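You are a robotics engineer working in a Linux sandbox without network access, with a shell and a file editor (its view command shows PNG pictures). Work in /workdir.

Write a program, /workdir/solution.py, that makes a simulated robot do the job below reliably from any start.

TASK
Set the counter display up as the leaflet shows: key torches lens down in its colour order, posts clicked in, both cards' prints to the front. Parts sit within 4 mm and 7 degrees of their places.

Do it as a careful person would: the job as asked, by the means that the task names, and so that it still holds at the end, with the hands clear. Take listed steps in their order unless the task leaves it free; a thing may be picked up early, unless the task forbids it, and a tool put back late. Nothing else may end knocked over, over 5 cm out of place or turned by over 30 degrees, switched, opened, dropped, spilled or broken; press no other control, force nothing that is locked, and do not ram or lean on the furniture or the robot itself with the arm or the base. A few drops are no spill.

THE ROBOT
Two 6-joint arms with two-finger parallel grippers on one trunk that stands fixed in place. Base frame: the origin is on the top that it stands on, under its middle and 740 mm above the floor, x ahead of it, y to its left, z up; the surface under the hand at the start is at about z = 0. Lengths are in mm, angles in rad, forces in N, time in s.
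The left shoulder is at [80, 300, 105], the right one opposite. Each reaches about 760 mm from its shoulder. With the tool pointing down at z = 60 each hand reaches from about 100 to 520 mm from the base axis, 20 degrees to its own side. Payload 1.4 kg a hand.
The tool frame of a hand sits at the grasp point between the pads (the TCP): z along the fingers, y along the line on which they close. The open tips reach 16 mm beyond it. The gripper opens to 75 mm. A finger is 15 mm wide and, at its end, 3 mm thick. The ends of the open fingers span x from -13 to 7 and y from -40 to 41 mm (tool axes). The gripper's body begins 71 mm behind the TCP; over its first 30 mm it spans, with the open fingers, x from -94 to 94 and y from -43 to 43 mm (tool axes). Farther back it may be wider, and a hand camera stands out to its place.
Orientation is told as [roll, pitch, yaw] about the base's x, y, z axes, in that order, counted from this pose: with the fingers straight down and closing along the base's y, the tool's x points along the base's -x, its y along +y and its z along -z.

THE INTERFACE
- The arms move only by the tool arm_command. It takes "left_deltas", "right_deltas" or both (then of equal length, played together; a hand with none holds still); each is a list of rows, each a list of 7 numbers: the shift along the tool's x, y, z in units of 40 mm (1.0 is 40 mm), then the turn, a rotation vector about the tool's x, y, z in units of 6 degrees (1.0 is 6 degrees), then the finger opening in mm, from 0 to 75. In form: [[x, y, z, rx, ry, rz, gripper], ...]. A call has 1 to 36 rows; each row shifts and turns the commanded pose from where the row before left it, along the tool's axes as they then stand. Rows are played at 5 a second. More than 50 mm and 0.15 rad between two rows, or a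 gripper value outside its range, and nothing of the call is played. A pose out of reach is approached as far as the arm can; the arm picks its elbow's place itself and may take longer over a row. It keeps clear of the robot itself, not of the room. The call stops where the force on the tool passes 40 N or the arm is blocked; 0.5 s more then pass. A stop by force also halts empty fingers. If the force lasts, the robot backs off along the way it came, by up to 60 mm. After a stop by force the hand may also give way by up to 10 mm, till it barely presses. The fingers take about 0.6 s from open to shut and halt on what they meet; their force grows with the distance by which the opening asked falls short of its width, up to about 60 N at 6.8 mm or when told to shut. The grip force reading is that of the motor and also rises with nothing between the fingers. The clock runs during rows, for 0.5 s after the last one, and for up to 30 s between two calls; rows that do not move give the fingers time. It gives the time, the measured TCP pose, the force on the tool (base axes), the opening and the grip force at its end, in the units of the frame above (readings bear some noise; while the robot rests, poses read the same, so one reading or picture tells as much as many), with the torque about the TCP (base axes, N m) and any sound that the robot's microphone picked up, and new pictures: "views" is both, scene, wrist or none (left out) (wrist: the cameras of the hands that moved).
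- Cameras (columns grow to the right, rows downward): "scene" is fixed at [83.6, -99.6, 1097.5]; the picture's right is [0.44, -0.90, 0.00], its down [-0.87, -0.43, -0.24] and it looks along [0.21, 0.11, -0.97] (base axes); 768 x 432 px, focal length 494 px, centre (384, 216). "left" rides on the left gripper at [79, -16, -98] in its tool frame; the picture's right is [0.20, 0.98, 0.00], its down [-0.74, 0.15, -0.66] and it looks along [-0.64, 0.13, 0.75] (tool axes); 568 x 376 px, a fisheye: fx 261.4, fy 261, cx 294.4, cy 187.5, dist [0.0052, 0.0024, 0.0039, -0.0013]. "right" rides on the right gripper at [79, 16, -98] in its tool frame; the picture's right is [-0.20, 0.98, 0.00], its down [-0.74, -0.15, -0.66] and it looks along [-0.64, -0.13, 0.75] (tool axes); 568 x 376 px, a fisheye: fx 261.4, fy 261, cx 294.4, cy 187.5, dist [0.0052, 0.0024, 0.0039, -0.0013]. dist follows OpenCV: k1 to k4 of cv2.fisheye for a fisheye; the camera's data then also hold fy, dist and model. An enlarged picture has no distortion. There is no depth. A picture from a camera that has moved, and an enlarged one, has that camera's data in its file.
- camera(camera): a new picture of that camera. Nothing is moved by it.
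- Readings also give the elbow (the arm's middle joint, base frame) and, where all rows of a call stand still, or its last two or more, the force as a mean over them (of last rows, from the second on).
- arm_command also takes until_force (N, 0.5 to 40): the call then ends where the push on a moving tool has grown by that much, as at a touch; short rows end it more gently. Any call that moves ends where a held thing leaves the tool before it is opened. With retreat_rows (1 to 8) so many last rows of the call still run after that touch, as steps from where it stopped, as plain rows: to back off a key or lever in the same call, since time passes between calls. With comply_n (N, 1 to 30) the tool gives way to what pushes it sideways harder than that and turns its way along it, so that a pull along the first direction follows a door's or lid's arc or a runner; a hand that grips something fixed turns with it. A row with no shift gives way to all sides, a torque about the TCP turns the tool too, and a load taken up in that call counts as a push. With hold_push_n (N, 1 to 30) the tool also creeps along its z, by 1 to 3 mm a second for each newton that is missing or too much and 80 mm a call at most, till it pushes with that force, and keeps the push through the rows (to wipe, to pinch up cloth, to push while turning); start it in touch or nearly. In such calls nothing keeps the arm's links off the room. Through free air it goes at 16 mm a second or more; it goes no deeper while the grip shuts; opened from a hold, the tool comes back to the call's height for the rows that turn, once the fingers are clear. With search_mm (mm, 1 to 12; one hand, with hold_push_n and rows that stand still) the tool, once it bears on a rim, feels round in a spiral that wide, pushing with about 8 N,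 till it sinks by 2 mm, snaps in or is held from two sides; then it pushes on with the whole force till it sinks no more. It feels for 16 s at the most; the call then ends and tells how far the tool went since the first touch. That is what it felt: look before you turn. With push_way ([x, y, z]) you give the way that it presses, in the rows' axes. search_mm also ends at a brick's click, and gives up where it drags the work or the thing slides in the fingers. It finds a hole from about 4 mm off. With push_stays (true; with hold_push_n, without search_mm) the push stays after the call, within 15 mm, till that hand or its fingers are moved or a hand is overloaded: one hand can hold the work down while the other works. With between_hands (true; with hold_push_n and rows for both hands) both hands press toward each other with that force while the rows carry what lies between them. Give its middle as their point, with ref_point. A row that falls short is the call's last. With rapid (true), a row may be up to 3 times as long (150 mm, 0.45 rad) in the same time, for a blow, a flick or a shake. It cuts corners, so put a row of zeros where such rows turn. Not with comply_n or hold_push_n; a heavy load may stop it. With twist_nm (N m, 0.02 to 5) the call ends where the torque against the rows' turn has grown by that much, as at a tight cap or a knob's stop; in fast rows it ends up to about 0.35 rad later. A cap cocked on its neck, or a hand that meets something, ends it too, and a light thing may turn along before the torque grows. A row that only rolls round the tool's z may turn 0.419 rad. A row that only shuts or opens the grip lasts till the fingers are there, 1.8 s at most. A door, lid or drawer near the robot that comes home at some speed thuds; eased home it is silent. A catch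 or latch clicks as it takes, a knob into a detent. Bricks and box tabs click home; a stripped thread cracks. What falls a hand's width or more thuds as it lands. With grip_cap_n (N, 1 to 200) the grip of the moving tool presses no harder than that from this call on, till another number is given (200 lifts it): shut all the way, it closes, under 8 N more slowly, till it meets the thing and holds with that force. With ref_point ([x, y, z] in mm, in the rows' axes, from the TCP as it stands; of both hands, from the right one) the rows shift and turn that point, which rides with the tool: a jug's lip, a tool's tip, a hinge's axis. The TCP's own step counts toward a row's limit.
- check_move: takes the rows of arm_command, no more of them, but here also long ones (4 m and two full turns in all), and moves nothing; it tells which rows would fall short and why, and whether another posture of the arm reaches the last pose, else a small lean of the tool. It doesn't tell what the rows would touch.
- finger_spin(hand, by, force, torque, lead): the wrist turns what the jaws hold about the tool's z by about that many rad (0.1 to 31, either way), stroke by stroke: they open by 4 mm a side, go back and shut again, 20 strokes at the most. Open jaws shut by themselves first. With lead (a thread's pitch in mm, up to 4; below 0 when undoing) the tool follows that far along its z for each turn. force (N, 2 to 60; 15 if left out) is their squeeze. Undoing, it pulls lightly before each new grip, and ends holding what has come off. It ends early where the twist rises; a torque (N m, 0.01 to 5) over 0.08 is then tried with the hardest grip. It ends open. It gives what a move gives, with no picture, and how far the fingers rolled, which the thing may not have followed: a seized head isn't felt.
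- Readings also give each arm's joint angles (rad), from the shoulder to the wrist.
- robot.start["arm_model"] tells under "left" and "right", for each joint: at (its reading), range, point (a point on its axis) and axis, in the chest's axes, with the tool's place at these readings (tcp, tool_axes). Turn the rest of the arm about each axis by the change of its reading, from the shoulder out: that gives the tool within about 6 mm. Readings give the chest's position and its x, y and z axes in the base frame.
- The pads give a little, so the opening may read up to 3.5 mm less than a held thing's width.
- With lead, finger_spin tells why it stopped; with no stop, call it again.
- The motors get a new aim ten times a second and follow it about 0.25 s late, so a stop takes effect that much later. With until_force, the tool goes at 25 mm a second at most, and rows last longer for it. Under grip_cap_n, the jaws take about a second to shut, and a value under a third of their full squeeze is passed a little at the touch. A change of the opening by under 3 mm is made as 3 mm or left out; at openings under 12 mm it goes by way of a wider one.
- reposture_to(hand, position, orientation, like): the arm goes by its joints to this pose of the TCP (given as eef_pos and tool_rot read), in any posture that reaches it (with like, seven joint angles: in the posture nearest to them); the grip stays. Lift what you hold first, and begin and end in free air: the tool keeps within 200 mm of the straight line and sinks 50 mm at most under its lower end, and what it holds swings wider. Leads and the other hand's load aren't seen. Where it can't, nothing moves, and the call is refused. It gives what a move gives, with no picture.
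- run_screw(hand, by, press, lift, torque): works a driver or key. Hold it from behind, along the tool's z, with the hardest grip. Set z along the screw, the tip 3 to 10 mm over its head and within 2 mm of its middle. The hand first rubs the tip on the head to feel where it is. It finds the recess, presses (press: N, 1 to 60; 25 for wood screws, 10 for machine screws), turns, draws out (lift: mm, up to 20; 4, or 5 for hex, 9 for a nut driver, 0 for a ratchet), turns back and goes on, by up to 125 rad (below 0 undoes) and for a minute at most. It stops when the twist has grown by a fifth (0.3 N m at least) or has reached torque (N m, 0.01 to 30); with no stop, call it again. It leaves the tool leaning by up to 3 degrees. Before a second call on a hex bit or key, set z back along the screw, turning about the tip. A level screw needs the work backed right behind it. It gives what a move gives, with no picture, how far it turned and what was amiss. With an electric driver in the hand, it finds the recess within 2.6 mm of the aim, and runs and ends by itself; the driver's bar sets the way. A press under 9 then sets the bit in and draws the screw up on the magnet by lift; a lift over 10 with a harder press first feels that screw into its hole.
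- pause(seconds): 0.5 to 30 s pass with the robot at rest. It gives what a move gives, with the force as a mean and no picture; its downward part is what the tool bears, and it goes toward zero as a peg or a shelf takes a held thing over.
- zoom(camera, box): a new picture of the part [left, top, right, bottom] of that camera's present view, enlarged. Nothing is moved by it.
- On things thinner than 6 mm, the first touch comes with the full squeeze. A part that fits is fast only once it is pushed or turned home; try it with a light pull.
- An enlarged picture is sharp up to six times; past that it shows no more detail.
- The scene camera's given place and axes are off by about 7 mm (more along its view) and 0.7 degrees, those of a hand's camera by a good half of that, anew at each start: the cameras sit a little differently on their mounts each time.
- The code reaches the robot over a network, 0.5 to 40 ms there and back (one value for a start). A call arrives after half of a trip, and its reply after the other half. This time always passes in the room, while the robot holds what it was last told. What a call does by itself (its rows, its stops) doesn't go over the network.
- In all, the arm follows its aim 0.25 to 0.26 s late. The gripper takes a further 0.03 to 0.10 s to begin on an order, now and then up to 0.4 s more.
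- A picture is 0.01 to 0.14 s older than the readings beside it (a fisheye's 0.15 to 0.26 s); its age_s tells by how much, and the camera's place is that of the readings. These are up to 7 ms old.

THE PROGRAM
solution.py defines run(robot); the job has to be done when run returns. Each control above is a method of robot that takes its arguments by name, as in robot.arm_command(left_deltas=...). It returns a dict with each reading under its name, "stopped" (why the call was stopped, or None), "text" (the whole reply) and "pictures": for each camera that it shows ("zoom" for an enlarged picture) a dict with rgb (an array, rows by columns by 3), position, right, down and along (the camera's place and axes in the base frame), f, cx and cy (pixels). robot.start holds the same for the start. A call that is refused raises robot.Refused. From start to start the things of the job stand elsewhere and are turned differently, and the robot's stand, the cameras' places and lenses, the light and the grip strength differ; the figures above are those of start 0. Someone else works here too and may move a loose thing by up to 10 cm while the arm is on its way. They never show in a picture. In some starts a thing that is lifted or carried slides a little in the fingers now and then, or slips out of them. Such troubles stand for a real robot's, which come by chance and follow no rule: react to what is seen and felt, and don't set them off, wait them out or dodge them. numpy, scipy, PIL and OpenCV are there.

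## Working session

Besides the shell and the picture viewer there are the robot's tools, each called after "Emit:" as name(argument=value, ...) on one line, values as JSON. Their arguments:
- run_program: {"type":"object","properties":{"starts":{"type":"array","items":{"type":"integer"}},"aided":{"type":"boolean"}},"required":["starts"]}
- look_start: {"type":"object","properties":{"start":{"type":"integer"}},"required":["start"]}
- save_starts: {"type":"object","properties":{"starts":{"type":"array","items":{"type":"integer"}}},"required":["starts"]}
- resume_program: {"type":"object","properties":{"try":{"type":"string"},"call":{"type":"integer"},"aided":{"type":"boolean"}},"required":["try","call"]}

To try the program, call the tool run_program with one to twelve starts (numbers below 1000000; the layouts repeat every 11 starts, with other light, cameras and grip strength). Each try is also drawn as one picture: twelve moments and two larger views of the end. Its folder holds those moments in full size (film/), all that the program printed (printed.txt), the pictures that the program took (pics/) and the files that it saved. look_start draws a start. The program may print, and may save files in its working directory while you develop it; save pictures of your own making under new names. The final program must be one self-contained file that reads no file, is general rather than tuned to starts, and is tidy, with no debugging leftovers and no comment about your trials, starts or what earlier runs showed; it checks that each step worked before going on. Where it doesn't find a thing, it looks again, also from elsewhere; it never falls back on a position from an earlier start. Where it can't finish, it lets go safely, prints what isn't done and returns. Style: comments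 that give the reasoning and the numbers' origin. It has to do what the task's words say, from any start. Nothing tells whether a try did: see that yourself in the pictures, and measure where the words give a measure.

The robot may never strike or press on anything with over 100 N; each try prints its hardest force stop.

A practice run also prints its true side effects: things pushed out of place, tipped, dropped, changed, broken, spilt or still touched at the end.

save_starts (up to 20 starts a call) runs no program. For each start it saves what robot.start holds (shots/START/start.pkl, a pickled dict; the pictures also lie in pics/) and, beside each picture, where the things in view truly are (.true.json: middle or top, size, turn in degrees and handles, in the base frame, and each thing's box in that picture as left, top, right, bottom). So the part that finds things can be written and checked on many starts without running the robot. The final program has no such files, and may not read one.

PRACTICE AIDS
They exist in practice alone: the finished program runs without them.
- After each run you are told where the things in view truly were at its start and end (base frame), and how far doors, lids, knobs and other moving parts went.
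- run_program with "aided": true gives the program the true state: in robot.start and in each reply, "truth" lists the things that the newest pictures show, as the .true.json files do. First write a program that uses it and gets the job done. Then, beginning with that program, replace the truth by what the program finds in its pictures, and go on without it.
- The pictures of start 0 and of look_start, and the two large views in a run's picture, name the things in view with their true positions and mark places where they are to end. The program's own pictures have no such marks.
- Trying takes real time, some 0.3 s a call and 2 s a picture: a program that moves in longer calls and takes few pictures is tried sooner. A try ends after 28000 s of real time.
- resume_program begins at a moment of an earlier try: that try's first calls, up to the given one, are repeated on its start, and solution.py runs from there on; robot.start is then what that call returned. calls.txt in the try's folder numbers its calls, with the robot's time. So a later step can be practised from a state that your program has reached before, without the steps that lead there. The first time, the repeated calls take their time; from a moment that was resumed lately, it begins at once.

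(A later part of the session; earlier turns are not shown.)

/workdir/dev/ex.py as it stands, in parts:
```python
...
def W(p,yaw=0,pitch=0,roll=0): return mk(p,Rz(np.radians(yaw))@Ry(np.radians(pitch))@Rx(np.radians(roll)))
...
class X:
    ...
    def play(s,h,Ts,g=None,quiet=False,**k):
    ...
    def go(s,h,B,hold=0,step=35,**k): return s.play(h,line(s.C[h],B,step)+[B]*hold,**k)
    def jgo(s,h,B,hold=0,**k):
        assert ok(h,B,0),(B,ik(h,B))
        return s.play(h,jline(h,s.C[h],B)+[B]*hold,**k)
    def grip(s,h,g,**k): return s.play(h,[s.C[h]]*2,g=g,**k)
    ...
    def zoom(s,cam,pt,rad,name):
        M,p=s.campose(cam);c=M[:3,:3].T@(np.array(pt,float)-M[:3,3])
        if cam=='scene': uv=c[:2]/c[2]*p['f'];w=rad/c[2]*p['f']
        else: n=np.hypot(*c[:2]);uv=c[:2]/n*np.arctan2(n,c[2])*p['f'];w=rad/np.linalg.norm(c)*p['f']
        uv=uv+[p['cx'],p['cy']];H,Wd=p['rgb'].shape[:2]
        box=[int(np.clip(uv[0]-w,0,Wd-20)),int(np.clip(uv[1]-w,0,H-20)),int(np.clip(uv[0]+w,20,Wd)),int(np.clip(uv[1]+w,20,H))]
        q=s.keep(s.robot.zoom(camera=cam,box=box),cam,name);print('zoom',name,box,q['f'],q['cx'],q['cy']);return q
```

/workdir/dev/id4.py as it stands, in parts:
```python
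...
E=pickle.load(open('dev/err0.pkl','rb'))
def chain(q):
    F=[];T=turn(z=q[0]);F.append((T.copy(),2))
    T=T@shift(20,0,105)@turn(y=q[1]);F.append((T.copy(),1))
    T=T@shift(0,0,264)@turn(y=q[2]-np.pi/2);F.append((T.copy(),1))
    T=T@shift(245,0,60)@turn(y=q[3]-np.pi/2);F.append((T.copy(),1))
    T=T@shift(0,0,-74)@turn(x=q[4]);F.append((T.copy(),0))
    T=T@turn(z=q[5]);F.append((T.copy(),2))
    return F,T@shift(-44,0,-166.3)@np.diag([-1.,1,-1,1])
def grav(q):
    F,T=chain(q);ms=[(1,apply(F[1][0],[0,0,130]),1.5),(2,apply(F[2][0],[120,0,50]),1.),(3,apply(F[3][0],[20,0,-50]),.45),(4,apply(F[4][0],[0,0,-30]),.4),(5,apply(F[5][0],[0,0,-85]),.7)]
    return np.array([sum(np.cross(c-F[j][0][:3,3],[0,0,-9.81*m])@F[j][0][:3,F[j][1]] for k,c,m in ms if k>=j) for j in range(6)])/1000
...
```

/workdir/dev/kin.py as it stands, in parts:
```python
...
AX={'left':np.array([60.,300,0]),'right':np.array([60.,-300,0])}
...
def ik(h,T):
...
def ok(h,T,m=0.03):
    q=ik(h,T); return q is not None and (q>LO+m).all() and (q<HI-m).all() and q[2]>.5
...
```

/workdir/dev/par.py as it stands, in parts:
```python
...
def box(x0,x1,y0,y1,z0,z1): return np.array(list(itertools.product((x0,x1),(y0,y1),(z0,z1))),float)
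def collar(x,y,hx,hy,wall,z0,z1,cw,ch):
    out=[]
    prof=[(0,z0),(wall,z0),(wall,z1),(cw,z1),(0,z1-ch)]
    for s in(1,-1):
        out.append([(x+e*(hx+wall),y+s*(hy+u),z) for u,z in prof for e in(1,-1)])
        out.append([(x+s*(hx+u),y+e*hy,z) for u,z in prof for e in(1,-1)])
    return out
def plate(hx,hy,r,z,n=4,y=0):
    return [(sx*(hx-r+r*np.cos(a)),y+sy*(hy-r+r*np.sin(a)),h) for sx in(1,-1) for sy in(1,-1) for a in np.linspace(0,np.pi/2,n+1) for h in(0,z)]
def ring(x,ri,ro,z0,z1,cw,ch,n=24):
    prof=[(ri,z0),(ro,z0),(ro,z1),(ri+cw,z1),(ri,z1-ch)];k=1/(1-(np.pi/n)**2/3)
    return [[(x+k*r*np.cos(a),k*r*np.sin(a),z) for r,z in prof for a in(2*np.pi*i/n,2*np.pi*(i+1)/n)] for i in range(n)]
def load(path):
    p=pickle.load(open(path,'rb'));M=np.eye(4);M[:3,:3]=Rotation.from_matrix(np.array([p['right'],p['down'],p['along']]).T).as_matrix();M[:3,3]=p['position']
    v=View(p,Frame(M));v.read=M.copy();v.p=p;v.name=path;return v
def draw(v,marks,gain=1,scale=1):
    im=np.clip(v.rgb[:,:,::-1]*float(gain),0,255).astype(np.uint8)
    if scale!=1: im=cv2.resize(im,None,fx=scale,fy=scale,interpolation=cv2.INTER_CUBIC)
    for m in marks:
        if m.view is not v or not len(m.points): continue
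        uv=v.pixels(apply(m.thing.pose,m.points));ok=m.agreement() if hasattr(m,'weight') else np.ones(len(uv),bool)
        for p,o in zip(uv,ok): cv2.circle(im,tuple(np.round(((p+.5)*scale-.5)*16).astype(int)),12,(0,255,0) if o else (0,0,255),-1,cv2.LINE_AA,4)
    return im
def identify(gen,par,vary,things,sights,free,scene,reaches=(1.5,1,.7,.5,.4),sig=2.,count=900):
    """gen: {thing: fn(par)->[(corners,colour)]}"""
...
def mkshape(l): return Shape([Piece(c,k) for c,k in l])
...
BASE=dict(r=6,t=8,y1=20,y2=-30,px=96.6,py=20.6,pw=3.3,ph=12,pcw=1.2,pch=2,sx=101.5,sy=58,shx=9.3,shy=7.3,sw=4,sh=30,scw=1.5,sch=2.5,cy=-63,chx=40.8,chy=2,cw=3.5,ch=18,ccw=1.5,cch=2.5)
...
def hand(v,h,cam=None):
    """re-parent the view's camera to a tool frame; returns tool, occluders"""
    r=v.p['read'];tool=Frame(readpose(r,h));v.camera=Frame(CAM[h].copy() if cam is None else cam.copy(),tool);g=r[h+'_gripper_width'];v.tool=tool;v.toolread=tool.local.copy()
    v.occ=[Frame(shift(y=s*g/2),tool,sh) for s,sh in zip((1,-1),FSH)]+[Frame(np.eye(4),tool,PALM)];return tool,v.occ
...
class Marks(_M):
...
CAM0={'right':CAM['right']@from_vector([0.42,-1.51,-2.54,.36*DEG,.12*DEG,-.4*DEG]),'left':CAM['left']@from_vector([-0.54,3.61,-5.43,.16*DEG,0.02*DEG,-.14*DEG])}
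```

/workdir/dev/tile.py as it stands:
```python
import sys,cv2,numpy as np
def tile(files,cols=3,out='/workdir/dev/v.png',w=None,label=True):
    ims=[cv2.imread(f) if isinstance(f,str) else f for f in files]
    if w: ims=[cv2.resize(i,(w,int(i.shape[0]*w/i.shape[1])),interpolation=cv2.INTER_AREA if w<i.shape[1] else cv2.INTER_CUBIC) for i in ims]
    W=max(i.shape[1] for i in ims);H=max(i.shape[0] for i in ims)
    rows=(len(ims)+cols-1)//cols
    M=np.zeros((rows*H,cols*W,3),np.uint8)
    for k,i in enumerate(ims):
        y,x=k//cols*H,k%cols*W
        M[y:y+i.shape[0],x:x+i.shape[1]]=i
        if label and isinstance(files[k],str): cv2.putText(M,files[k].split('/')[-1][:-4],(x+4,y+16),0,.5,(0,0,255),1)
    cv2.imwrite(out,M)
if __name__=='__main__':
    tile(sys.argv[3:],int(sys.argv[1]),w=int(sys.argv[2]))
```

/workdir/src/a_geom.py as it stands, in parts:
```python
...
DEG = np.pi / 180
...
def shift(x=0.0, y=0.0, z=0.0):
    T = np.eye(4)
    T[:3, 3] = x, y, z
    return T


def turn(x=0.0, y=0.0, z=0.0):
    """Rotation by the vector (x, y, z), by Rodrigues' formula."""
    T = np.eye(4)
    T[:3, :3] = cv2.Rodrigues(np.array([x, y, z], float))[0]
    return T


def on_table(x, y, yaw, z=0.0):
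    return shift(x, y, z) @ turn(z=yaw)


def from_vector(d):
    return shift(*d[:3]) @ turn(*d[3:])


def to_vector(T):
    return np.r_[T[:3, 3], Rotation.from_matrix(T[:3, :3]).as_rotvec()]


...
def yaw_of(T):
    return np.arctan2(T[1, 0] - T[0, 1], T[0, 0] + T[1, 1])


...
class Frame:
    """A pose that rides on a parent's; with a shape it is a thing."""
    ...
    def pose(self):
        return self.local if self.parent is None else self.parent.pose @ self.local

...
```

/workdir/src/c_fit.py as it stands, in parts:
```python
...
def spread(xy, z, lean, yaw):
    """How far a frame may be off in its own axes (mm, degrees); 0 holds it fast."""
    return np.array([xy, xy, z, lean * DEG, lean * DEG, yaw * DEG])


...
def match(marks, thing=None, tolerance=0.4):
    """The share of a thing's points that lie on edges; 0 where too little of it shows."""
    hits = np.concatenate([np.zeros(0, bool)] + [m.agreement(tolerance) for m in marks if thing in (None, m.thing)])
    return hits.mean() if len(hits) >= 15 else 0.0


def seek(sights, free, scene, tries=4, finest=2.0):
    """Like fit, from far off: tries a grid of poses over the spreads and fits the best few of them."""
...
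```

```bash
cd /workdir; cat > dev/id5.py <<'E'
exec(open('/workdir/dev/id4.py').read().split("for h,keys")[0])
def chain2(q,d):
    T=from_vector(d[0])@turn(z=q[0])
    T=T@shift(20,0,105)@from_vector(d[1])@turn(y=q[1])
    T=T@shift(0,0,264)@from_vector(d[2])@turn(y=q[2]-np.pi/2)
    T=T@shift(245,0,60)@from_vector(d[3])@turn(y=q[3]-np.pi/2)
    T=T@shift(0,0,-74)@from_vector(d[4])@turn(x=q[4])
    T=T@from_vector(d[5])@turn(z=q[5])
    return T@shift(-44,0,-166.3)@np.diag([-1.,1,-1,1])@from_vector(d[6])
for h,keys in(('right','rb'),('left','l')):
    N=[n for n in E if n[0] in keys and (n[0]!='b' or n=='b03')];D=[E[n] for n in N]
    Q=[ex.ik(h,e[0]) for e in D];G=[grav(q) for q in Q];S=[np.sign(b-a) for a,b in zip([Q[0]]+Q,Q)]
    def model(p,q,g,s):
        qq=q+p[:6]*DEG+p[6:12]*DEG*g+p[12:18]*DEG*s+p[18:24]*DEG*(q-np.mean(Q,0))
        return shift(*ex.AX[h])@chain2(qq,p[24:].reshape(7,6)*[1,1,1,DEG,DEG,DEG])
    z=1e-3
    def SG(sag=z,play=z,scale=z,base=(.5,.5,.3,z,z,.3),link=(z,z)): return np.array([3]*6+[sag]*6+[play]*6+[scale]*6+list(base)+([link[0]]*3+[link[1]]*3)*5+[1]*3+[.3]*3,float)
    for nm,sg in(('sag+play',SG(1,.3)),('+base',SG(1,.3,base=(10,10,10,1,1,1))),('+links',SG(1,.3,link=(5,z))),('+scale',SG(1,.3,3)),('all',SG(1,.3,3,(10,10,10,1,1,1),(3,.5)))):
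        def res(p): return np.array([to_vector(inv(model(p,q,g,s))@e[1])*[1,1,1,57.3,57.3,57.3] for q,g,e,s in zip(Q,G,D,S)])
        r=least_squares(lambda p:np.r_[(res(p*sg)*[3,3,3,12,12,12]).ravel(),p],np.zeros(66),loss='soft_l1',max_nfev=25);p=r.x*sg
        print(h,nm,'cost %.0f'%r.cost,'rms',res(p).std(0),'off',p[:6],'sag',p[6:12],'play',p[12:18],'\n      scale',p[18:24],'base',p[24:30],p[30:60].reshape(5,6)[:,:3].ravel().round(1) if nm in('+links','all') else '')
E
python3 dev/id5.py
```

```text
right sag+play cost 141 rms [0.46 0.74 0.55 0.18 0.15 0.14] off [ 0.55  0.3  -1.    2.25 -2.17 -1.14] sag [ 0.    0.03  0.15  0.24  0.23 -0.  ] play [-0.12  0.    0.03  0.01 -0.03 -0.01] 
      scale [-0. -0.  0.  0. -0.  0.] base [ 6.87 -1.12 -0.39 -0.   -0.    0.01] 
right +base cost 65 rms [0.3  0.53 0.29 0.14 0.11 0.07] off [ 0.61  0.32 -0.41  2.57 -1.61 -1.36] sag [ 0.    0.02  0.04  0.43  0.6  -0.  ] play [-0.09  0.    0.   -0.01 -0.02 -0.03] 
      scale [ 0. -0.  0. -0. -0.  0.] base [10.94 -2.05 -2.51 -0.23 -0.68  0.07] 
right +links cost 121 rms [0.31 0.66 0.39 0.18 0.15 0.13] off [ 0.48 -0.32 -0.37  2.31 -2.18 -1.05] sag [0.   0.04 0.12 0.35 0.14 0.  ] play [-0.11 -0.02  0.01 -0.01 -0.04 -0.01] 
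      scale [-0.  0.  0. -0. -0.  0.] base [ 8.57 -1.15 -0.01 -0.   -0.    0.  ] [-0.8  0.  -2.2  0.   0.   0.1 -0.1  0.   1.4  0.8  0.  -1.7  0.8  2.   0.9]
right +scale cost 140 rms [0.46 0.75 0.51 0.18 0.15 0.14] off [ 0.54 -0.46 -0.45  2.18 -2.14 -1.13] sag [ 0.    0.15  0.05  0.34 -0.14 -0.  ] play [-0.12  0.    0.02 -0.   -0.03 -0.01] 
      scale [-0.05 -0.95  0.16  0.22 -0.24  0.02] base [ 6.62 -1.23 -0.3  -0.   -0.    0.01] 
right all cost 56 rms [0.25 0.51 0.27 0.11 0.09 0.07] off [ 0.73  0.08  0.1   2.48 -1.44 -1.17] sag [ 0.    0.   -0.06  0.67  0.43  0.  ] play [-0.08 -0.    0.   -0.   -0.   -0.04] 
      scale [-0.06  0.33  0.17  0.06 -0.01  0.05] base [10.28 -2.87 -1.53 -0.42 -0.44  0.08] [ 1.7  0.2 -0.1 -0.   0.2  0.  -0.6  0.2  0.3 -0.4  0.2 -1.8 -0.4  0.3  0.6]
left sag+play cost 130 rms [0.73 0.71 0.7  0.1  0.11 0.13] off [ 0.28  0.06 -2.83 -1.31  0.54  2.88] sag [-0.    0.03  0.47 -0.17  0.55  0.  ] play [-0.09 -0.11 -0.14 -0.1   0.01 -0.36] 
      scale [ 0. -0. -0.  0.  0. -0.] base [-11.86   0.23  -0.02   0.    -0.     0.  ] 
left +base cost 37 rms [0.53 0.32 0.18 0.06 0.07 0.06] off [ 0.15  0.34 -0.35 -1.5  -0.07  3.33] sag [-0.    0.03  0.05  0.19  0.62 -0.  ] play [-0.11 -0.04 -0.05 -0.05 -0.06 -0.37] 
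      scale [ 0.  0.  0. -0. -0. -0.] base [-7.75  2.05 -0.67  0.2  -0.91  0.02] 
left +links cost 95 rms [0.63 0.34 0.62 0.11 0.11 0.13] off [ 0.26 -0.18 -0.87 -1.49  0.58  2.87] sag [0.   0.03 0.18 0.02 0.57 0.  ] play [-0.09 -0.1  -0.05 -0.02  0.02 -0.37] 
      scale [ 0. -0. -0.  0.  0. -0.] base [-8.1   1.37  0.    0.   -0.    0.  ] [ 0.9 -0.1  0.1  0.4 -0.1 -0.2 -1.4 -0.1 -0.7 -0.1 -0.1 -0.9 -0.1 -3.8  2.3]
left +scale cost 119 rms [0.69 0.66 0.68 0.09 0.12 0.13] off [ 0.19 -0.54 -2.2  -1.36  0.53  2.74] sag [0.   0.06 0.41 0.01 1.13 0.  ] play [-0.1  -0.08 -0.12 -0.1  -0.04 -0.14] 
      scale [ 0.57 -0.06 -0.06 -0.03  0.63 -0.07] base [-10.36  -0.27   0.03   0.    -0.     0.  ] 
left all cost 29 rms [0.49 0.24 0.14 0.06 0.05 0.04] off [ 0.26  0.18 -0.08 -1.64 -0.21  3.22] sag [-0.    0.09 -0.02  0.28  0.48  0.  ] play [-0.1  -0.06 -0.08 -0.08 -0.06 -0.38] 
      scale [ 0.14 -0.23  0.32  0.32 -0.18 -0.03] base [-7.51  2.23 -0.62  0.03 -0.98  0.03] [ 0.7 -0.4 -0.   0.1 -0.4 -1.3 -0.4 -0.4 -0.4  0.3 -0.4  2.6  0.3 -0.3 -0.2]
```

```bash
cd /workdir
cat >> dev/par.py <<'E'
BASE.update(r=6,t=9.8,y1=20.9,y2=-29.1,px=96.65,py=20.63,pw=3.2,ph=14.7,pcw=1.2,pch=1.5,sx=100.05,sy=59.05,shx=9.2,shy=7.2,sw=3.6,sh=30,scw=1.5,sch=1.7,cy=-63.2,chx=40.6,chy=2,cw=3.7,ch=19.6,ccw=1.5,cch=1.5)
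RED=(200,50,45);BLUE=(110,115,110)
def step_gen(p,H):
    L=[box(-96,96,-20,20,0,H-p['ch'])]
    for i in range(4): L+=ring((i-1.5)*p['pitch'],p['ri'],p['ro'],H-p['ch'],H,p['cw'],p['cc'])
    return [(c,WHITE) for c in L]
STEP=dict(ch=13,pitch=46,ri=13.5,ro=17,cw=1.5,cc=1.5)
def post_gen(p):
    # origin at the foot
    L=[box(-9,9,-7,7,0,p['g0'])];H=155
    for s in(1,-1):
        L.append([(x*hx,s*y,z) for x in(1,-1) for hx,y,z in((9,p['gy'],p['g0']),(9,7,p['g0']),(9,7,H-p['oc']),(9,p['gy'],H-p['ic']),(9-p['xc'],7-p['yc'],H),(9-p['xc'],p['gy']+p['iw'],H))])
    L.append([(x*hx,s*p['gy'],z) for x in(1,-1) for s in(1,-1) for hx,z in((p['wx'],p['g0']),(p['wx'],H-p['wc']),(p['wx']-p['ww'],H))])
    return [(c,WHITE) for c in L]
POST=dict(g0=90,gy=2,oc=2,ic=2.01,xc=1,yc=1,iw=1.5,wx=3,wc=4,ww=1.5)
def card_gen(hx,h,c,col): return [([(s*x,y,z) for s in(1,-1) for y in(-1.5,1.5) for x,z in((hx-c,0),(hx,c),(hx,h))],col)]
def rack_gen(p):
    L=[plate(p['hx'],p['hy'],p['r'],6,2,p['y0'])]
    for s in(1,-1): L+=collar(s*p['sx'],p['sy'],p['shx'],p['shy'],p['sw'],6,p['sh'],p['cw'],p['cw'])
    L+=collar(0,p['sy'],p['phx'],p['chy'],p['sw'],6,p['ph'],p['cw'],p['cw'])
    L+=collar(0,p['hy2'],p['hhx'],p['chy'],p['sw'],6,p['hh'],p['cw'],p['cw'])
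    return [(c,GREY) for c in L]
RACK=dict(hx=125,hy=48,r=3,y0=24,sx=100,sy=0,shx=9.6,shy=7.6,sw=3.3,sh=26,cw=1.3,phx=40.6,chy=2,ph=16,hy2=52,hhx=97,hh=20)
def cap_gen(p): return [([(a*x,b*y,z) for a in(1,-1) for b in(1,-1) for x,y,z in((p['hx'],p['hy'],0),(p['hx'],p['hy'],p['h1']),(p['hx']-p['c'],p['hy']-p['c'],p['h']))],NAVY)]
CAP=dict(hx=12,hy=10,h1=12,h=16,c=3.5)
def true_tool(h,T):
    import ex
    q=ex.ik(h,T);o,s,b={'right':([0.61,0.32,-0.41,2.57,-1.61,-1.36],[0,.02,.04,.43,.6,0],[10.94,-2.05,-2.51,-.23,-.68,.07]),'left':([.15,.34,-.35,-1.5,-.07,3.33],[0,.03,.05,.19,.62,0],[-7.75,2.05,-.67,.2,-.91,.02])}[h]
    return shift(*ex.AX[h])@from_vector(np.array(b)*[1,1,1,DEG,DEG,DEG])@chain(q+(np.array(o)+np.array(s)*grav(q))*DEG)[1]
E
sed -n '/^def chain/,/^for h,keys/p' dev/id4.py | head -n -1 >> dev/par.py
cat > dev/id6.py <<'E'
import sys,glob;sys.path.insert(0,'/workdir/dev')
from par import *
from tile import tile
d='/workdir/runs/005_start0/'
def L(n,h='right'):
    v=load(d+n+'.pkl');hand(v,h,CAM0[h]);v.tool.local=true_tool(h,v.toolread);return v
V={n:L(n) for n in 'tall1 tall2 tall3 rack1 rack2 ptop1 ptop2 pbot1 base1'.split()}
for a,b in(('tall3','tall2'),('ptop1','rack1'),('pbot1','rack1'),('ptop2','rack2')): V[a].camera=V[b].camera;V[a].occ=V[b].occ;V[a].tool=V[b].tool
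tall=Frame(on_table(206,-347,-81*DEG),shape=mkshape(step_gen(STEP,47)))
low=Frame(on_table(602,-240,94*DEG),shape=mkshape(step_gen(STEP,23)))
S=[(V[n],tall) for n in('tall1','tall2','tall3')]
free={v.tool:spread(2,2,.3,.3) for v,_ in S}
m=seek(S,free,[]);print(match(m))
sv=load(d+'slow.pkl');m=seek([(sv,low)],{sv.camera:spread(5,5,.5,.5)},[]);print(match(m));S.append((sv,low));free[sv.camera]=spread(5,5,.5,.5)
par,m=identify({tall:lambda p:step_gen(p,47),low:lambda p:step_gen(p,23)},STEP,list(STEP),[],S,free,[],(3,2,1.5,1,1,.7,.5));print(match(m))
ims=[draw(V[n],m) for n in('tall2','tall3')]
rack=Frame(on_table(415,-363,-82*DEG),shape=mkshape(rack_gen(RACK)))
posts=[Frame(shift(s*100,0,6),rack,mkshape(post_gen(POST))) for s in(1,-1)]
price=Frame(shift(0,0,6),rack,mkshape(card_gen(40,34,2,RED)));head=Frame(shift(0,52,6),rack,mkshape(card_gen(96.5,60,2,BLUE)))
sc=[rack,price,head,low]+posts
S=[(V[n],t) for n in('rack1','rack2','ptop1','ptop2','pbot1','base1') for t in [rack,price,head]+posts]
free={v.tool:spread(1.5,1.5,.2,.2) for v,_ in S}
m=seek([s for s in S if s[1] is not rack],free,sc);print(match(m))
m=[Marks(v,t,sc) for v,t in S]
ims+=[draw(V[n],m) for n in('rack1','rack2','ptop2','pbot1')]
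tile(ims,3)
E
time python3 dev/id6.py
```

```text
0.5418994413407822
0.4764044943820225
ch=15.25(0.06) pitch=47.87(0.03) ri=13.63(0.02) ro=16.99(0.02) cw=1.64(0.02) cc=2.17(0.06)
0.7346462814200571
0.6635711270578303
real	0m7.096s
user	0m6.740s
sys	0m0.240s
```

View /workdir/dev/v.png

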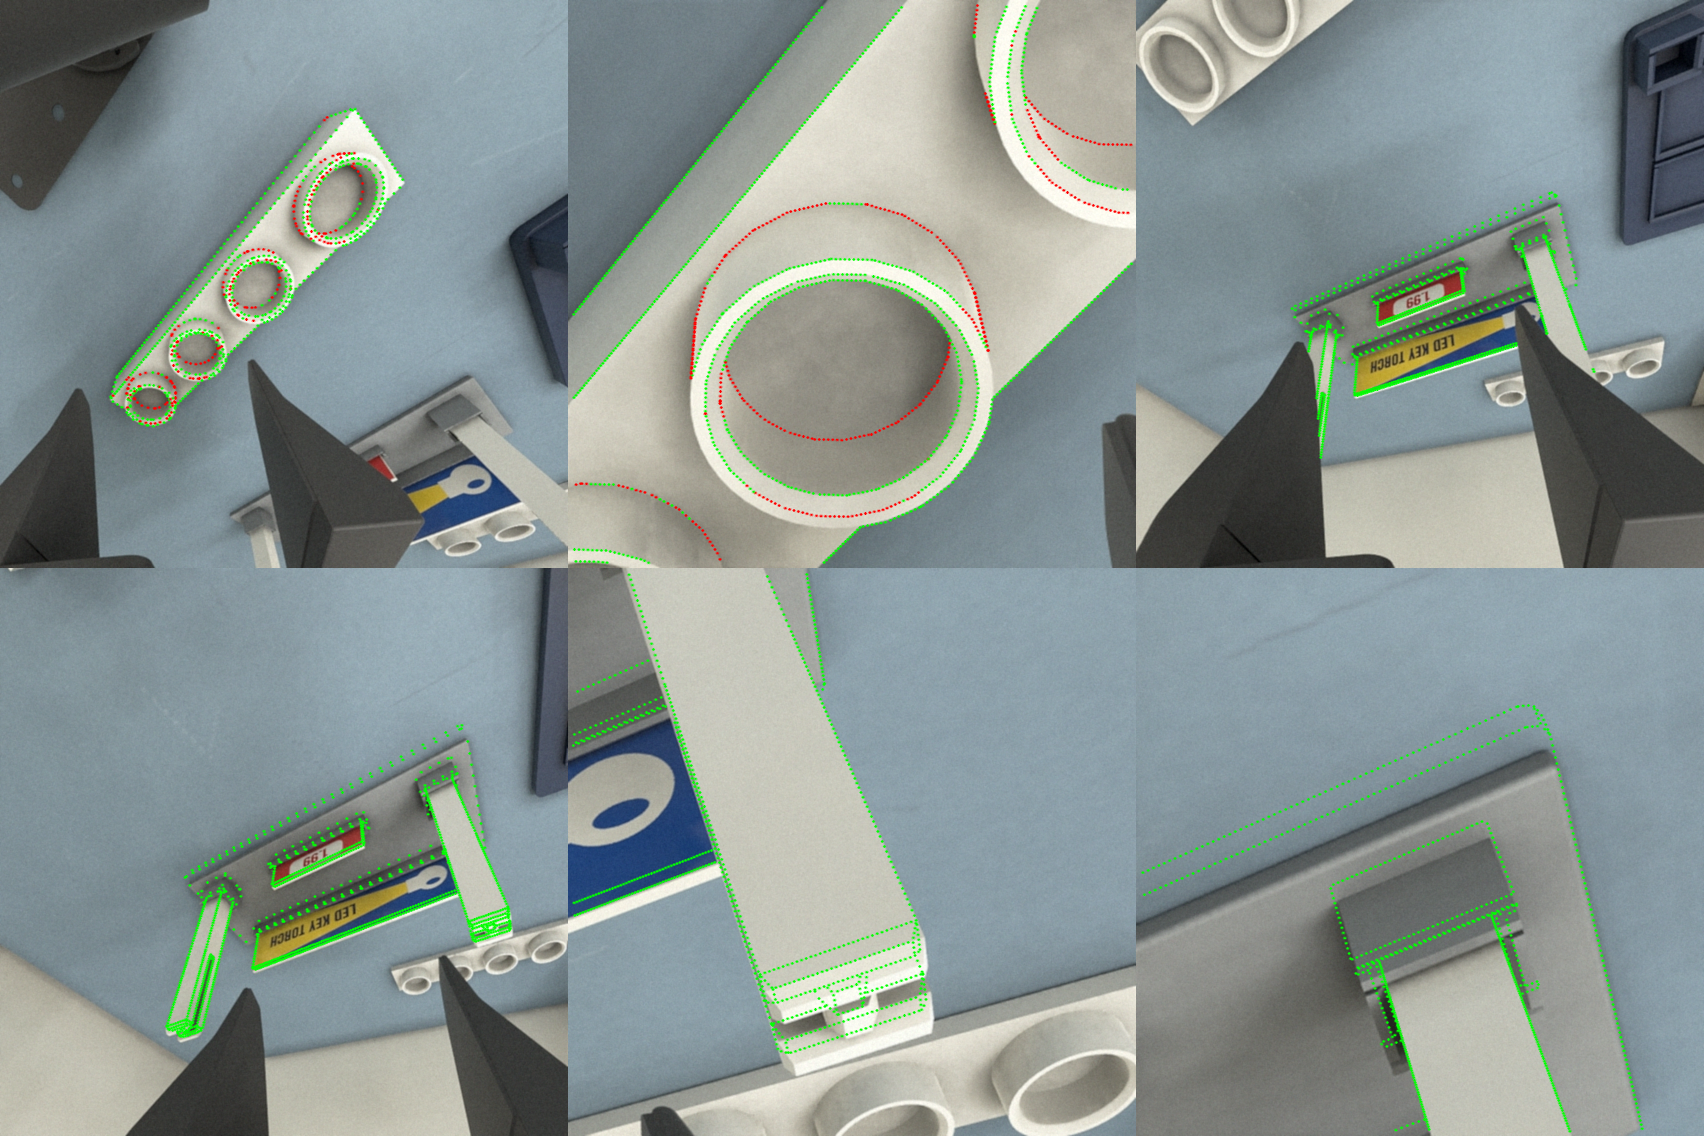

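```bash
cd /workdir; cat >> dev/par.py <<'E'
STEP.update(ch=15,pitch=48,ri=13.63,ro=17,cw=1.6,cc=2)
E
cat > dev/id6.py <<'E'
import sys,glob;sys.path.insert(0,'/workdir/dev')
from par import *
from tile import tile
d='/workdir/runs/005_start0/'
def L(n,h='right'):
    v=load(d+n+'.pkl');hand(v,h,CAM0[h]);v.tool.local=true_tool(h,v.toolread);return v
V={n:L(n) for n in 'tall1 tall2 rack1 rack2 ptop1 ptop2 pbot1 base1'.split()}
for a,b in(('ptop1','rack1'),('pbot1','rack1'),('ptop2','rack2')): V[a].camera=V[b].camera;V[a].occ=V[b].occ;V[a].tool=V[b].tool
RACK.update(hy=45,y0=27,hx=125);POST.update(g0=92,oc=2.5,xc=1.3,yc=1.3,ic=2.51)
rack=Frame(on_table(415,-363,-82*DEG),shape=mkshape(rack_gen(RACK)))
posts=[Frame(shift(s*100,0,6),rack,mkshape(post_gen(POST))) for s in(1,-1)]
price=Frame(shift(0,0,6),rack,mkshape(card_gen(40,34,2,RED)));head=Frame(shift(0,52,6),rack,mkshape(card_gen(96.5,60,2,BLUE)))
sc=[rack,price,head]+posts
S=[(V[n],t) for n in V for t in [rack]+posts]
sv=load(d+'g2s.pkl');sv.camera.local[:3,3]+=[-2,1,0]
sv.camera.local[:3,:3]=turn(-.37*DEG,-.43*DEG,.61*DEG)[:3,:3]@sv.camera.local[:3,:3]
free={v.tool:spread(1,1,.1,.1) for v,_ in S};free[rack]=spread(3,0,0,1)
m=seek(S,free,sc);print(match(m),rack.pose[:3,3],yaw_of(rack.pose)/DEG)
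m=seek([(sv,rack)],{sv.camera:spread(3,3,.1,.1)},sc);S.append((sv,rack));free[sv.camera]=spread(2,2,.1,.1)
for p in posts: free[p]=spread(.5,.1,.3,.5)
P={**RACK,**{'p_'+k:v for k,v in POST.items()}}
pg=lambda p:post_gen({k[2:]:v for k,v in p.items() if k.startswith('p_')})
par,m=identify({rack:rack_gen,posts[0]:pg,posts[1]:pg},P,[k for k in P if k not in('sy','r')],[],S,free,sc,(3,2,1.5,1.5,1,1,.7,.5,.4));print(match(m),[to_vector(p.local)*[1,1,1,57,57,57] for p in posts],rack.pose[:3,3],yaw_of(rack.pose)/DEG)
m+=[Marks(v,t,sc) for v in V.values() for t in(price,head)]
tile([draw(V[n],m) for n in('rack2','ptop2','pbot1')]+[draw(sv,m,1,2)[200:700,950:]],4,w=450)
E
time python3 dev/id6.py
```

```text
0.7971588262692129 [ 414.13 -363.36   -0.  ] -81.91629902371962
hx=124.22(0.15) hy=43.65(0.26) y0=25.85(0.29) sx=100.80(0.20) shx=9.46(0.21) shy=8.46(0.13) sw=2.00(0.06) sh=25.51(0.09) cw=-0.04(0.06) phx=41.79(0.17) chy=3.28(0.13) ph=15.57(0.16) hy2=51.96(0.10) hhx=97.53(0.22) hh=19.88(0.07) p_g0=91.79(1.48) p_gy=2.14(0.07) p_oc=3.08(0.22) p_ic=3.03(0.08) p_xc=1.04(0.05) p_yc=1.02(0.05) p_iw=1.55(0.08) p_wx=3.11(0.06) p_wc=3.37(0.26) p_ww=1.59(0.09)
0.8049930651872399 [array([99.79,  0.18,  5.99,  0.02, -0.24,  0.03]), array([-99.51,  -0.49,   6.05,   0.05,   0.02,   0.4 ])] [ 413.38 -362.94   -0.  ] -81.95086563835198
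real	0m6.343s
user	0m8.386s
sys	0m0.140s
```

View /workdir/dev/v.png

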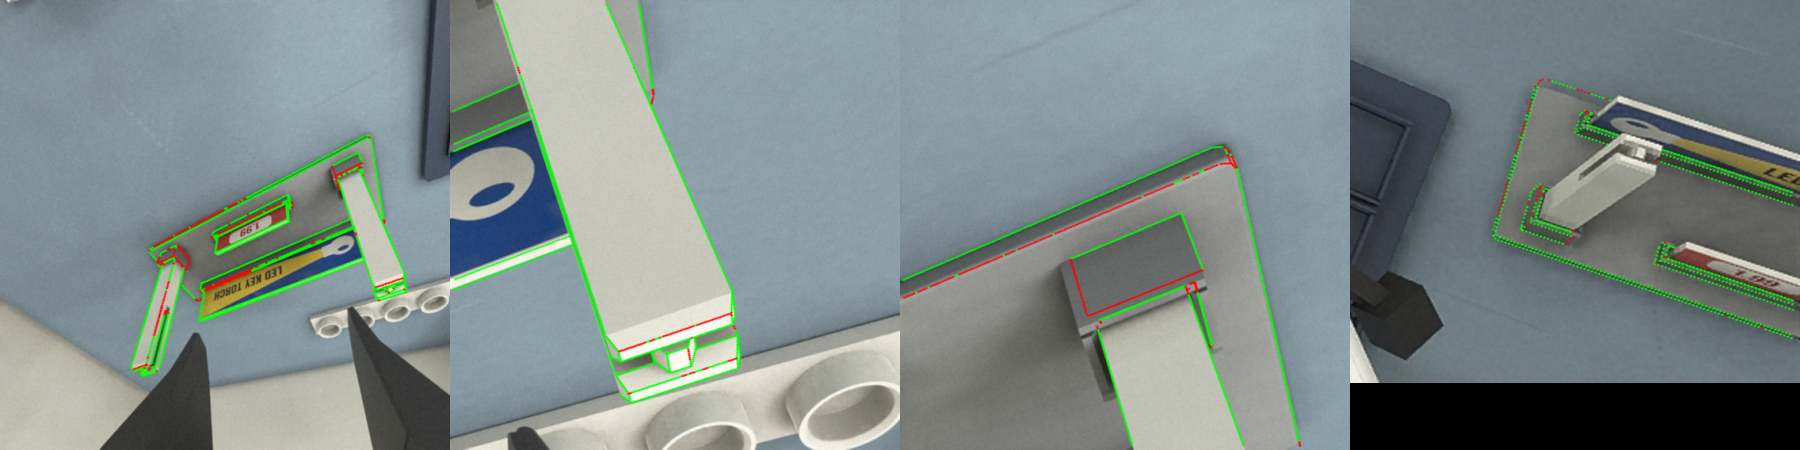

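```bash
cd /workdir; cat >> dev/par.py <<'E'
POST.update(g0=92,gy=2.1,oc=3,ic=3.01,xc=1,yc=1,iw=1.55,wx=3.1,wc=3.2,ww=1.55)
RACK.update(hx=124,hy=44,y0=26,sx=100,shx=9.8,shy=7.8,sw=3.2,sh=26,cw=1.2,phx=40.8,chy=2.1,ph=16,hy2=52,hhx=97.2,hh=20)
GREEN=(70,170,80)
TZ=[0,8,16,21,24,28,34,42,49,55,59,61.5]
TORCH=dict(nh=2.3,nb=2.3,L=63,ka=7,ky0=-16,ky1=-12,kz0=24,kz1=60,kt=1.5)
for k,(a,lo,hi) in enumerate(zip([11.5,11.3,11,9.5,9.5,10.5,11.5,11.5,11,9,6.5,4],[12.5,12.3,12,10.5,10.5,12,12.5,12.5,12,10,7,3],[12.5,12.3,12,10.5,11,16,19,20.5,19.5,16,12,8])):
    TORCH.update({f'a{k}':a,f'l{k}':lo,f'h{k}':hi})
def sect(a,lo,hi,z,n,N=20):
    t=np.arange(N)*2*np.pi/N;c,s=np.cos(t),np.sin(t);r=(abs(c)**n+abs(s)**n)**(-1/n)
    return np.c_[a*r*c,(hi-lo)/2+(hi+lo)/2*r*s,np.full(N,z)]
def torch_gen(p,col=GREEN):
    S=[sect(p[f'a{k}'],p[f'l{k}'],p[f'h{k}'],z,p['nh'] if k<4 else p['nb']) for k,z in enumerate(TZ)]
    L=[(np.vstack(S[:4]),col),(np.vstack(S[3:5]),col),(np.vstack(S[4:]+[[0,(p['h11']-p['l11'])/2,p['L']]]),col)]
    t=np.arange(16)*np.pi/8;c,s=np.cos(t),np.sin(t);r=(abs(c)**3+abs(s)**3)**(-1/3);zc,zh=(p['kz0']+p['kz1'])/2,(p['kz1']-p['kz0'])/2
    K=np.vstack([np.c_[(p['ka']-e)*r*c,y+p['kt']*(r*s)**2*(s>0)*(e>0),zc+(zh-e)*r*s] for y,e in((p['ky1'],0),(p['ky0'],1.5))])
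    return L+[(K,WHITE)]
def lying(x,y,yaw,z=11.5):  # yaw: direction of tail; crank to the left
    return on_table(x,y,yaw,z)@np.array([[0,0,1,0],[0,-1,0,0],[1,0,0,0],[0,0,0,1.]])@shift(0,-2,-31.5)
E
cat > dev/id7.py <<'E'
import sys,glob;sys.path.insert(0,'/workdir/dev')
from par import *
from tile import tile
import par as PP
d='/workdir/runs/005_start0/'
def L(n,h='left'):
    v=load(d+n+'.pkl');hand(v,h,CAM0[h]);v.tool.local=true_tool(h,v.toolread);return v
V={n:L(n) for n in 'torch1 torch2 torch3 torch4'.split()}
t=Frame(lying(262,103,-1*DEG),shape=mkshape(torch_gen(TORCH)))
S=[(v,t) for v in V.values()]
free={v.tool:spread(.7,.7,.1,.1) for v,_ in S};free[t]=np.array([1,3,3,3*DEG,2*DEG,3*DEG])
m=seek(S,free,[]);print(match(m),t.pose)
sv=load(d+'storch.pkl');sv.camera.local[:3,3]+=[-2,1,0]
sv.camera.local[:3,:3]=turn(-.37*DEG,-.43*DEG,.61*DEG)[:3,:3]@sv.camera.local[:3,:3]
m=seek([(sv,t)],{sv.camera:spread(3,3,.1,.1)},[]);S.append((sv,t));free[sv.camera]=spread(2,2,.1,.1)
par,m=identify({t:torch_gen},TORCH,list(TORCH),[],S,free,[],(3,3,2,2,1.7,1.7,1,1,.7,.5),sig=1.5);print(match(m),t.pose)
pickle.dump(par,open('dev/torch.pkl','wb'))
tile([draw(v,m)[90:480,130:500] for v in V.values()],4)
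E
time python3 dev/id7.py
```

```text
0.5181695827725438 [[ -0.02   0.21   0.98 229.68]
 [  0.29  -0.93   0.21  97.82]
 [  0.96   0.29  -0.04  11.87]
 [  0.     0.     0.     1.  ]]
nh=2.03(0.06) nb=1.53(0.04) L=63.02(0.17) ka=4.75(0.19) ky0=-16.82(0.33) ky1=-11.91(0.33) kz0=22.26(0.08) kz1=58.60(0.12) kt=1.50(0.13) a0=13.33(0.17) l0=11.49(0.34) h0=13.94(0.35) a1=12.27(0.66) l1=10.93(0.81) h1=13.77(0.38) a2=11.12(0.55) l2=10.25(0.41) h2=11.96(1.46) a3=9.46(0.59) l3=9.28(0.44) h3=13.01(0.34) a4=10.58(0.24) l4=14.12(0.37) h4=7.92(0.51) a5=7.99(0.86) l5=12.35(1.48) h5=17.50(0.34) a6=9.66(0.87) l6=12.85(1.48) h6=19.36(0.33) a7=10.22(0.88) l7=12.77(1.48) h7=19.84(0.33) a8=12.82(0.32) l8=14.64(0.43) h8=19.07(0.34) a9=10.06(0.70) l9=11.63(0.39) h9=16.32(0.34) a10=6.84(0.23) l10=8.58(0.39) h10=13.14(0.35) a11=3.01(0.37) l11=2.98(0.47) h11=9.17(0.40)
0.4972989195678271 [[ -0.02   0.21   0.98 229.78]
 [  0.25  -0.95   0.2   98.29]
 [  0.97   0.25  -0.04  12.06]
 [  0.     0.     0.     1.  ]]
real	0m3.124s
user	0m5.372s
sys	0m0.110s
```

View /workdir/dev/v.png

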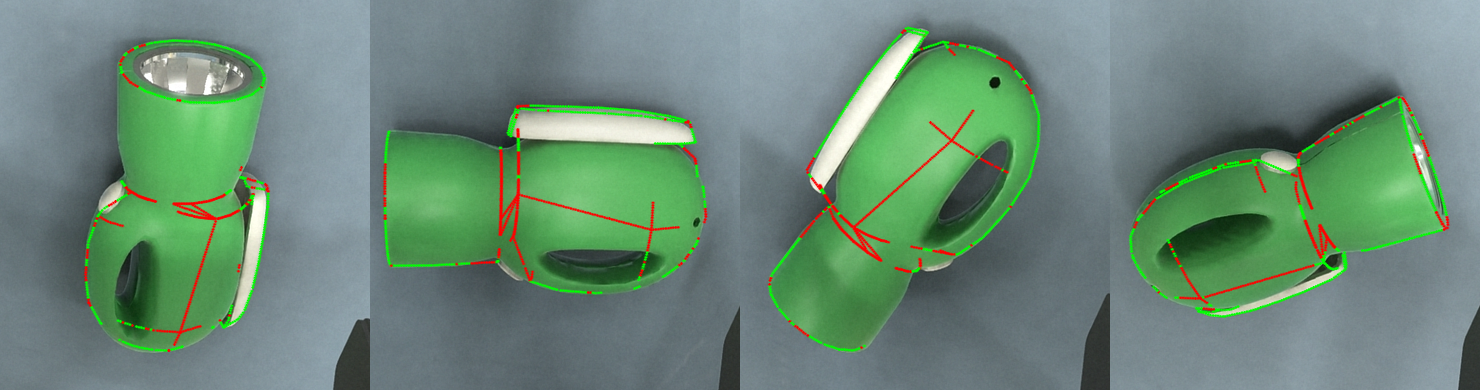

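```bash
cd /workdir; cat >> dev/ex.py <<'E'
def aim(h,T):
    import par
    A=T.copy()
    for _ in range(5): A=A@np.linalg.inv(par.true_tool(h,A))@T
    return A
def settle(x,h,T,n=6,tol=.3,gain=1.):
    out=[]
    for i in range(n):
        M=pose(x.r,h);e=T[:3,3]-M[:3,3];rv=Rot.from_matrix(T[:3,:3]@M[:3,:3].T).as_rotvec();out.append(np.round(e,1).tolist())
        if np.abs(e).max()<tol: break
        B=x.C[h].copy();B[:3,3]+=gain*e;B[:3,:3]=Rot.from_rotvec(rv*gain).as_matrix()@B[:3,:3];x.play(h,[B,B],quiet=True)
    print('settle',out)
def quiet_print():
    import builtins
    f=open('log.txt','w');builtins.print=lambda *a,**k:(f.write(' '.join(str(v) for v in a)+'\n'),f.flush())
E
cat > solution.py <<'E'
import sys; sys.path.insert(0,'/workdir/dev')
from ex import *
def run(robot):
    quiet_print()
    x=X(robot);L,R='left','right'
    x.go(R,P(R,[290,-297,170],-3))
    x.jgo(R,P(R,[270,-170,170],-3))
    A=lambda p,y,**k:aim(R,W(p,y,**k))
    c=[359.1,-83.8]
    x.jgo(R,A(c+[80],93),g=26)
    T=A(c+[40],93);x.go(R,T,hold=2);settle(x,R,T)
    print('contact expected at',A(c+[25.6],93)[:3,3])
    x.go(R,A(c+[10],93),step=3,until_force=3)
    C=x.C[R]=pose(x.r,R)
    x.go(R,C,hold=2)
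    x.zoom(R,c+[10],60,'rib')
    B=C.copy();B[2,3]+=1;x.go(R,B)
    x.grip(R,0);x.zoom(R,c+[10],150,'b0')
    B=B.copy();B[2,3]+=45;x.go(R,B,step=8,hold=2);x.zoom(R,c+[50],150,'b1');x.zoom('scene',c+[50],170,'s1')
    x.go(R,A([330,-100,72],-27),hold=2,step=15);x.zoom(R,[330,-100,50],150,'b2')
    x.go(R,A([330,-100,35],-27),step=10)
    x.go(R,A([330,-100,10],-27),step=3,until_force=4)
    x.C[R]=pose(x.r,R)
    x.grip(R,26)
    x.go(R,A([330,-100,120],-27),hold=2)
    rng=np.random.default_rng(0)
    for gain in (1,.6):
      for i in range(4):
        T=A(np.array([330,-100,100])+rng.uniform(-30,30,3),-27+rng.uniform(-20,20));x.go(R,T,hold=2,quiet=True);settle(x,R,T,8,gain=gain)
    for i in range(4):
        T=A(np.array([330,-100,100])+rng.uniform(-30,30,3),-27+rng.uniform(-20,20));x.go(R,T,quiet=True)
        for j in range(3): x.go(R,T,hold=4)
    # torch views, the yellow one near the robot
    x.jgo(L,P(L,[300,150,150],0))
    c=np.array([186,28,11.]);n=0;out=[]
    while len(out)<22:
        T=P(L,c+[rng.uniform(-70,70),rng.uniform(-70,70),rng.uniform(42,70)],rng.uniform(-40,25),rng.uniform(-115,115),rng.uniform(-40,40))
        if not ok(L,T,.06): continue
        cam=(T@[79,-16,-98,1])[:3];d=T[:3,:3].T@(c-cam);D=np.linalg.norm(d);a=np.degrees(np.arctan2(-d[0],d[2]))
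        el=np.degrees(np.arcsin((cam[2]-11)/D));want=20+3*len(out)
        if cam[2]<60 or cam[0]<90 or not(0<a<26) or abs(d[1])>.3*D or D>200 or abs(el-want)>4: continue
        out.append(T)
    out.sort(key=lambda T:ik(L,T)[5])
    x.jgo(R,P(R,[250,-200,170],-3));x.jgo(R,P(R,[250,-300,170],-3))
    for i,T in enumerate(out):
        x.jgo(L,T,hold=4); x.zoom(L,c,55,f't{i:02d}')
    x.jgo(L,P(L,[200,100,120],0))
    for i,y in enumerate((-120,-60,0,40)):
        x.jgo(L,W([181,134,50],y),hold=3);x.zoom(L,[181,134,8],25,f'c{i}')
E
```

```text
(no output)
```

Emit:
run_program(starts=[0])

```text
start 0: the program ran to its end; ended at 196 s after 159 calls; force stops 0; side effects: cd top1 is still touched; picture: runs/007_start0/film.png
truly, at the start (base frame, mm): display base middle [355.0, -84.0, 15.0], turned 93.0 degrees; low step middle [602.0, -240.0, 12.0], turned 94.0 degrees; key torch middle [373.0, 182.0, 11.0], turned 66.0 degrees; key torch middle [186.0, 28.0, 11.0], turned 61.0 degrees; key torch middle [480.0, 201.0, 11.0], turned 98.0 degrees; key torch middle [259.0, 244.0, 11.0], turned 87.0 degrees; tall step middle [206.0, -347.0, 24.0], turned -81.0 degrees; key torch middle [262.0, 103.0, 11.0], turned 89.0 degrees; key torch middle [394.0, 289.0, 11.0], turned 69.0 degrees; key torch middle [233.0, 332.0, 11.0], turned 88.0 degrees; key torch middle [408.0, 95.0, 11.0], turned 95.0 degrees; post cap middle [479.0, -34.0, 8.0], turned -23.0 degrees; post cap middle [181.0, 134.0, 8.0], turned -72.0 degrees; header card middle [466.0, -356.0, 36.0], turned -82.0 degrees; price card middle [415.0, -363.0, 23.0], turned -82.0 degrees; display post middle [401.0, -264.0, 84.0], turned -82.0 degrees
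truly, at the end (base frame, mm): display base middle [342.0, -133.0, 15.0], turned -21.0 degrees; low step middle [602.0, -240.0, 12.0], turned 94.0 degrees; key torch middle [373.0, 182.0, 11.0], turned 66.0 degrees; key torch middle [183.0, 46.0, 11.0], turned 57.0 degrees; key torch middle [480.0, 201.0, 11.0], turned 98.0 degrees; key torch middle [259.0, 244.0, 11.0], turned 87.0 degrees; tall step middle [206.0, -347.0, 24.0], turned -81.0 degrees; key torch middle [176.0, 128.0, 12.0], turned 174.0 degrees; key torch middle [394.0, 289.0, 11.0], turned 69.0 degrees; key torch middle [233.0, 332.0, 11.0], turned 88.0 degrees; key torch middle [408.0, 95.0, 11.0], turned 95.0 degrees; post cap middle [479.0, -34.0, 8.0], turned -23.0 degrees; post cap middle [153.0, 145.0, 8.0], turned -103.0 degrees; header card middle [468.0, -360.0, 36.0], turned -83.0 degrees; price card middle [417.0, -367.0, 23.0], turned -83.0 degrees; display post middle [404.0, -267.0, 84.0], turned -83.0 degrees
```

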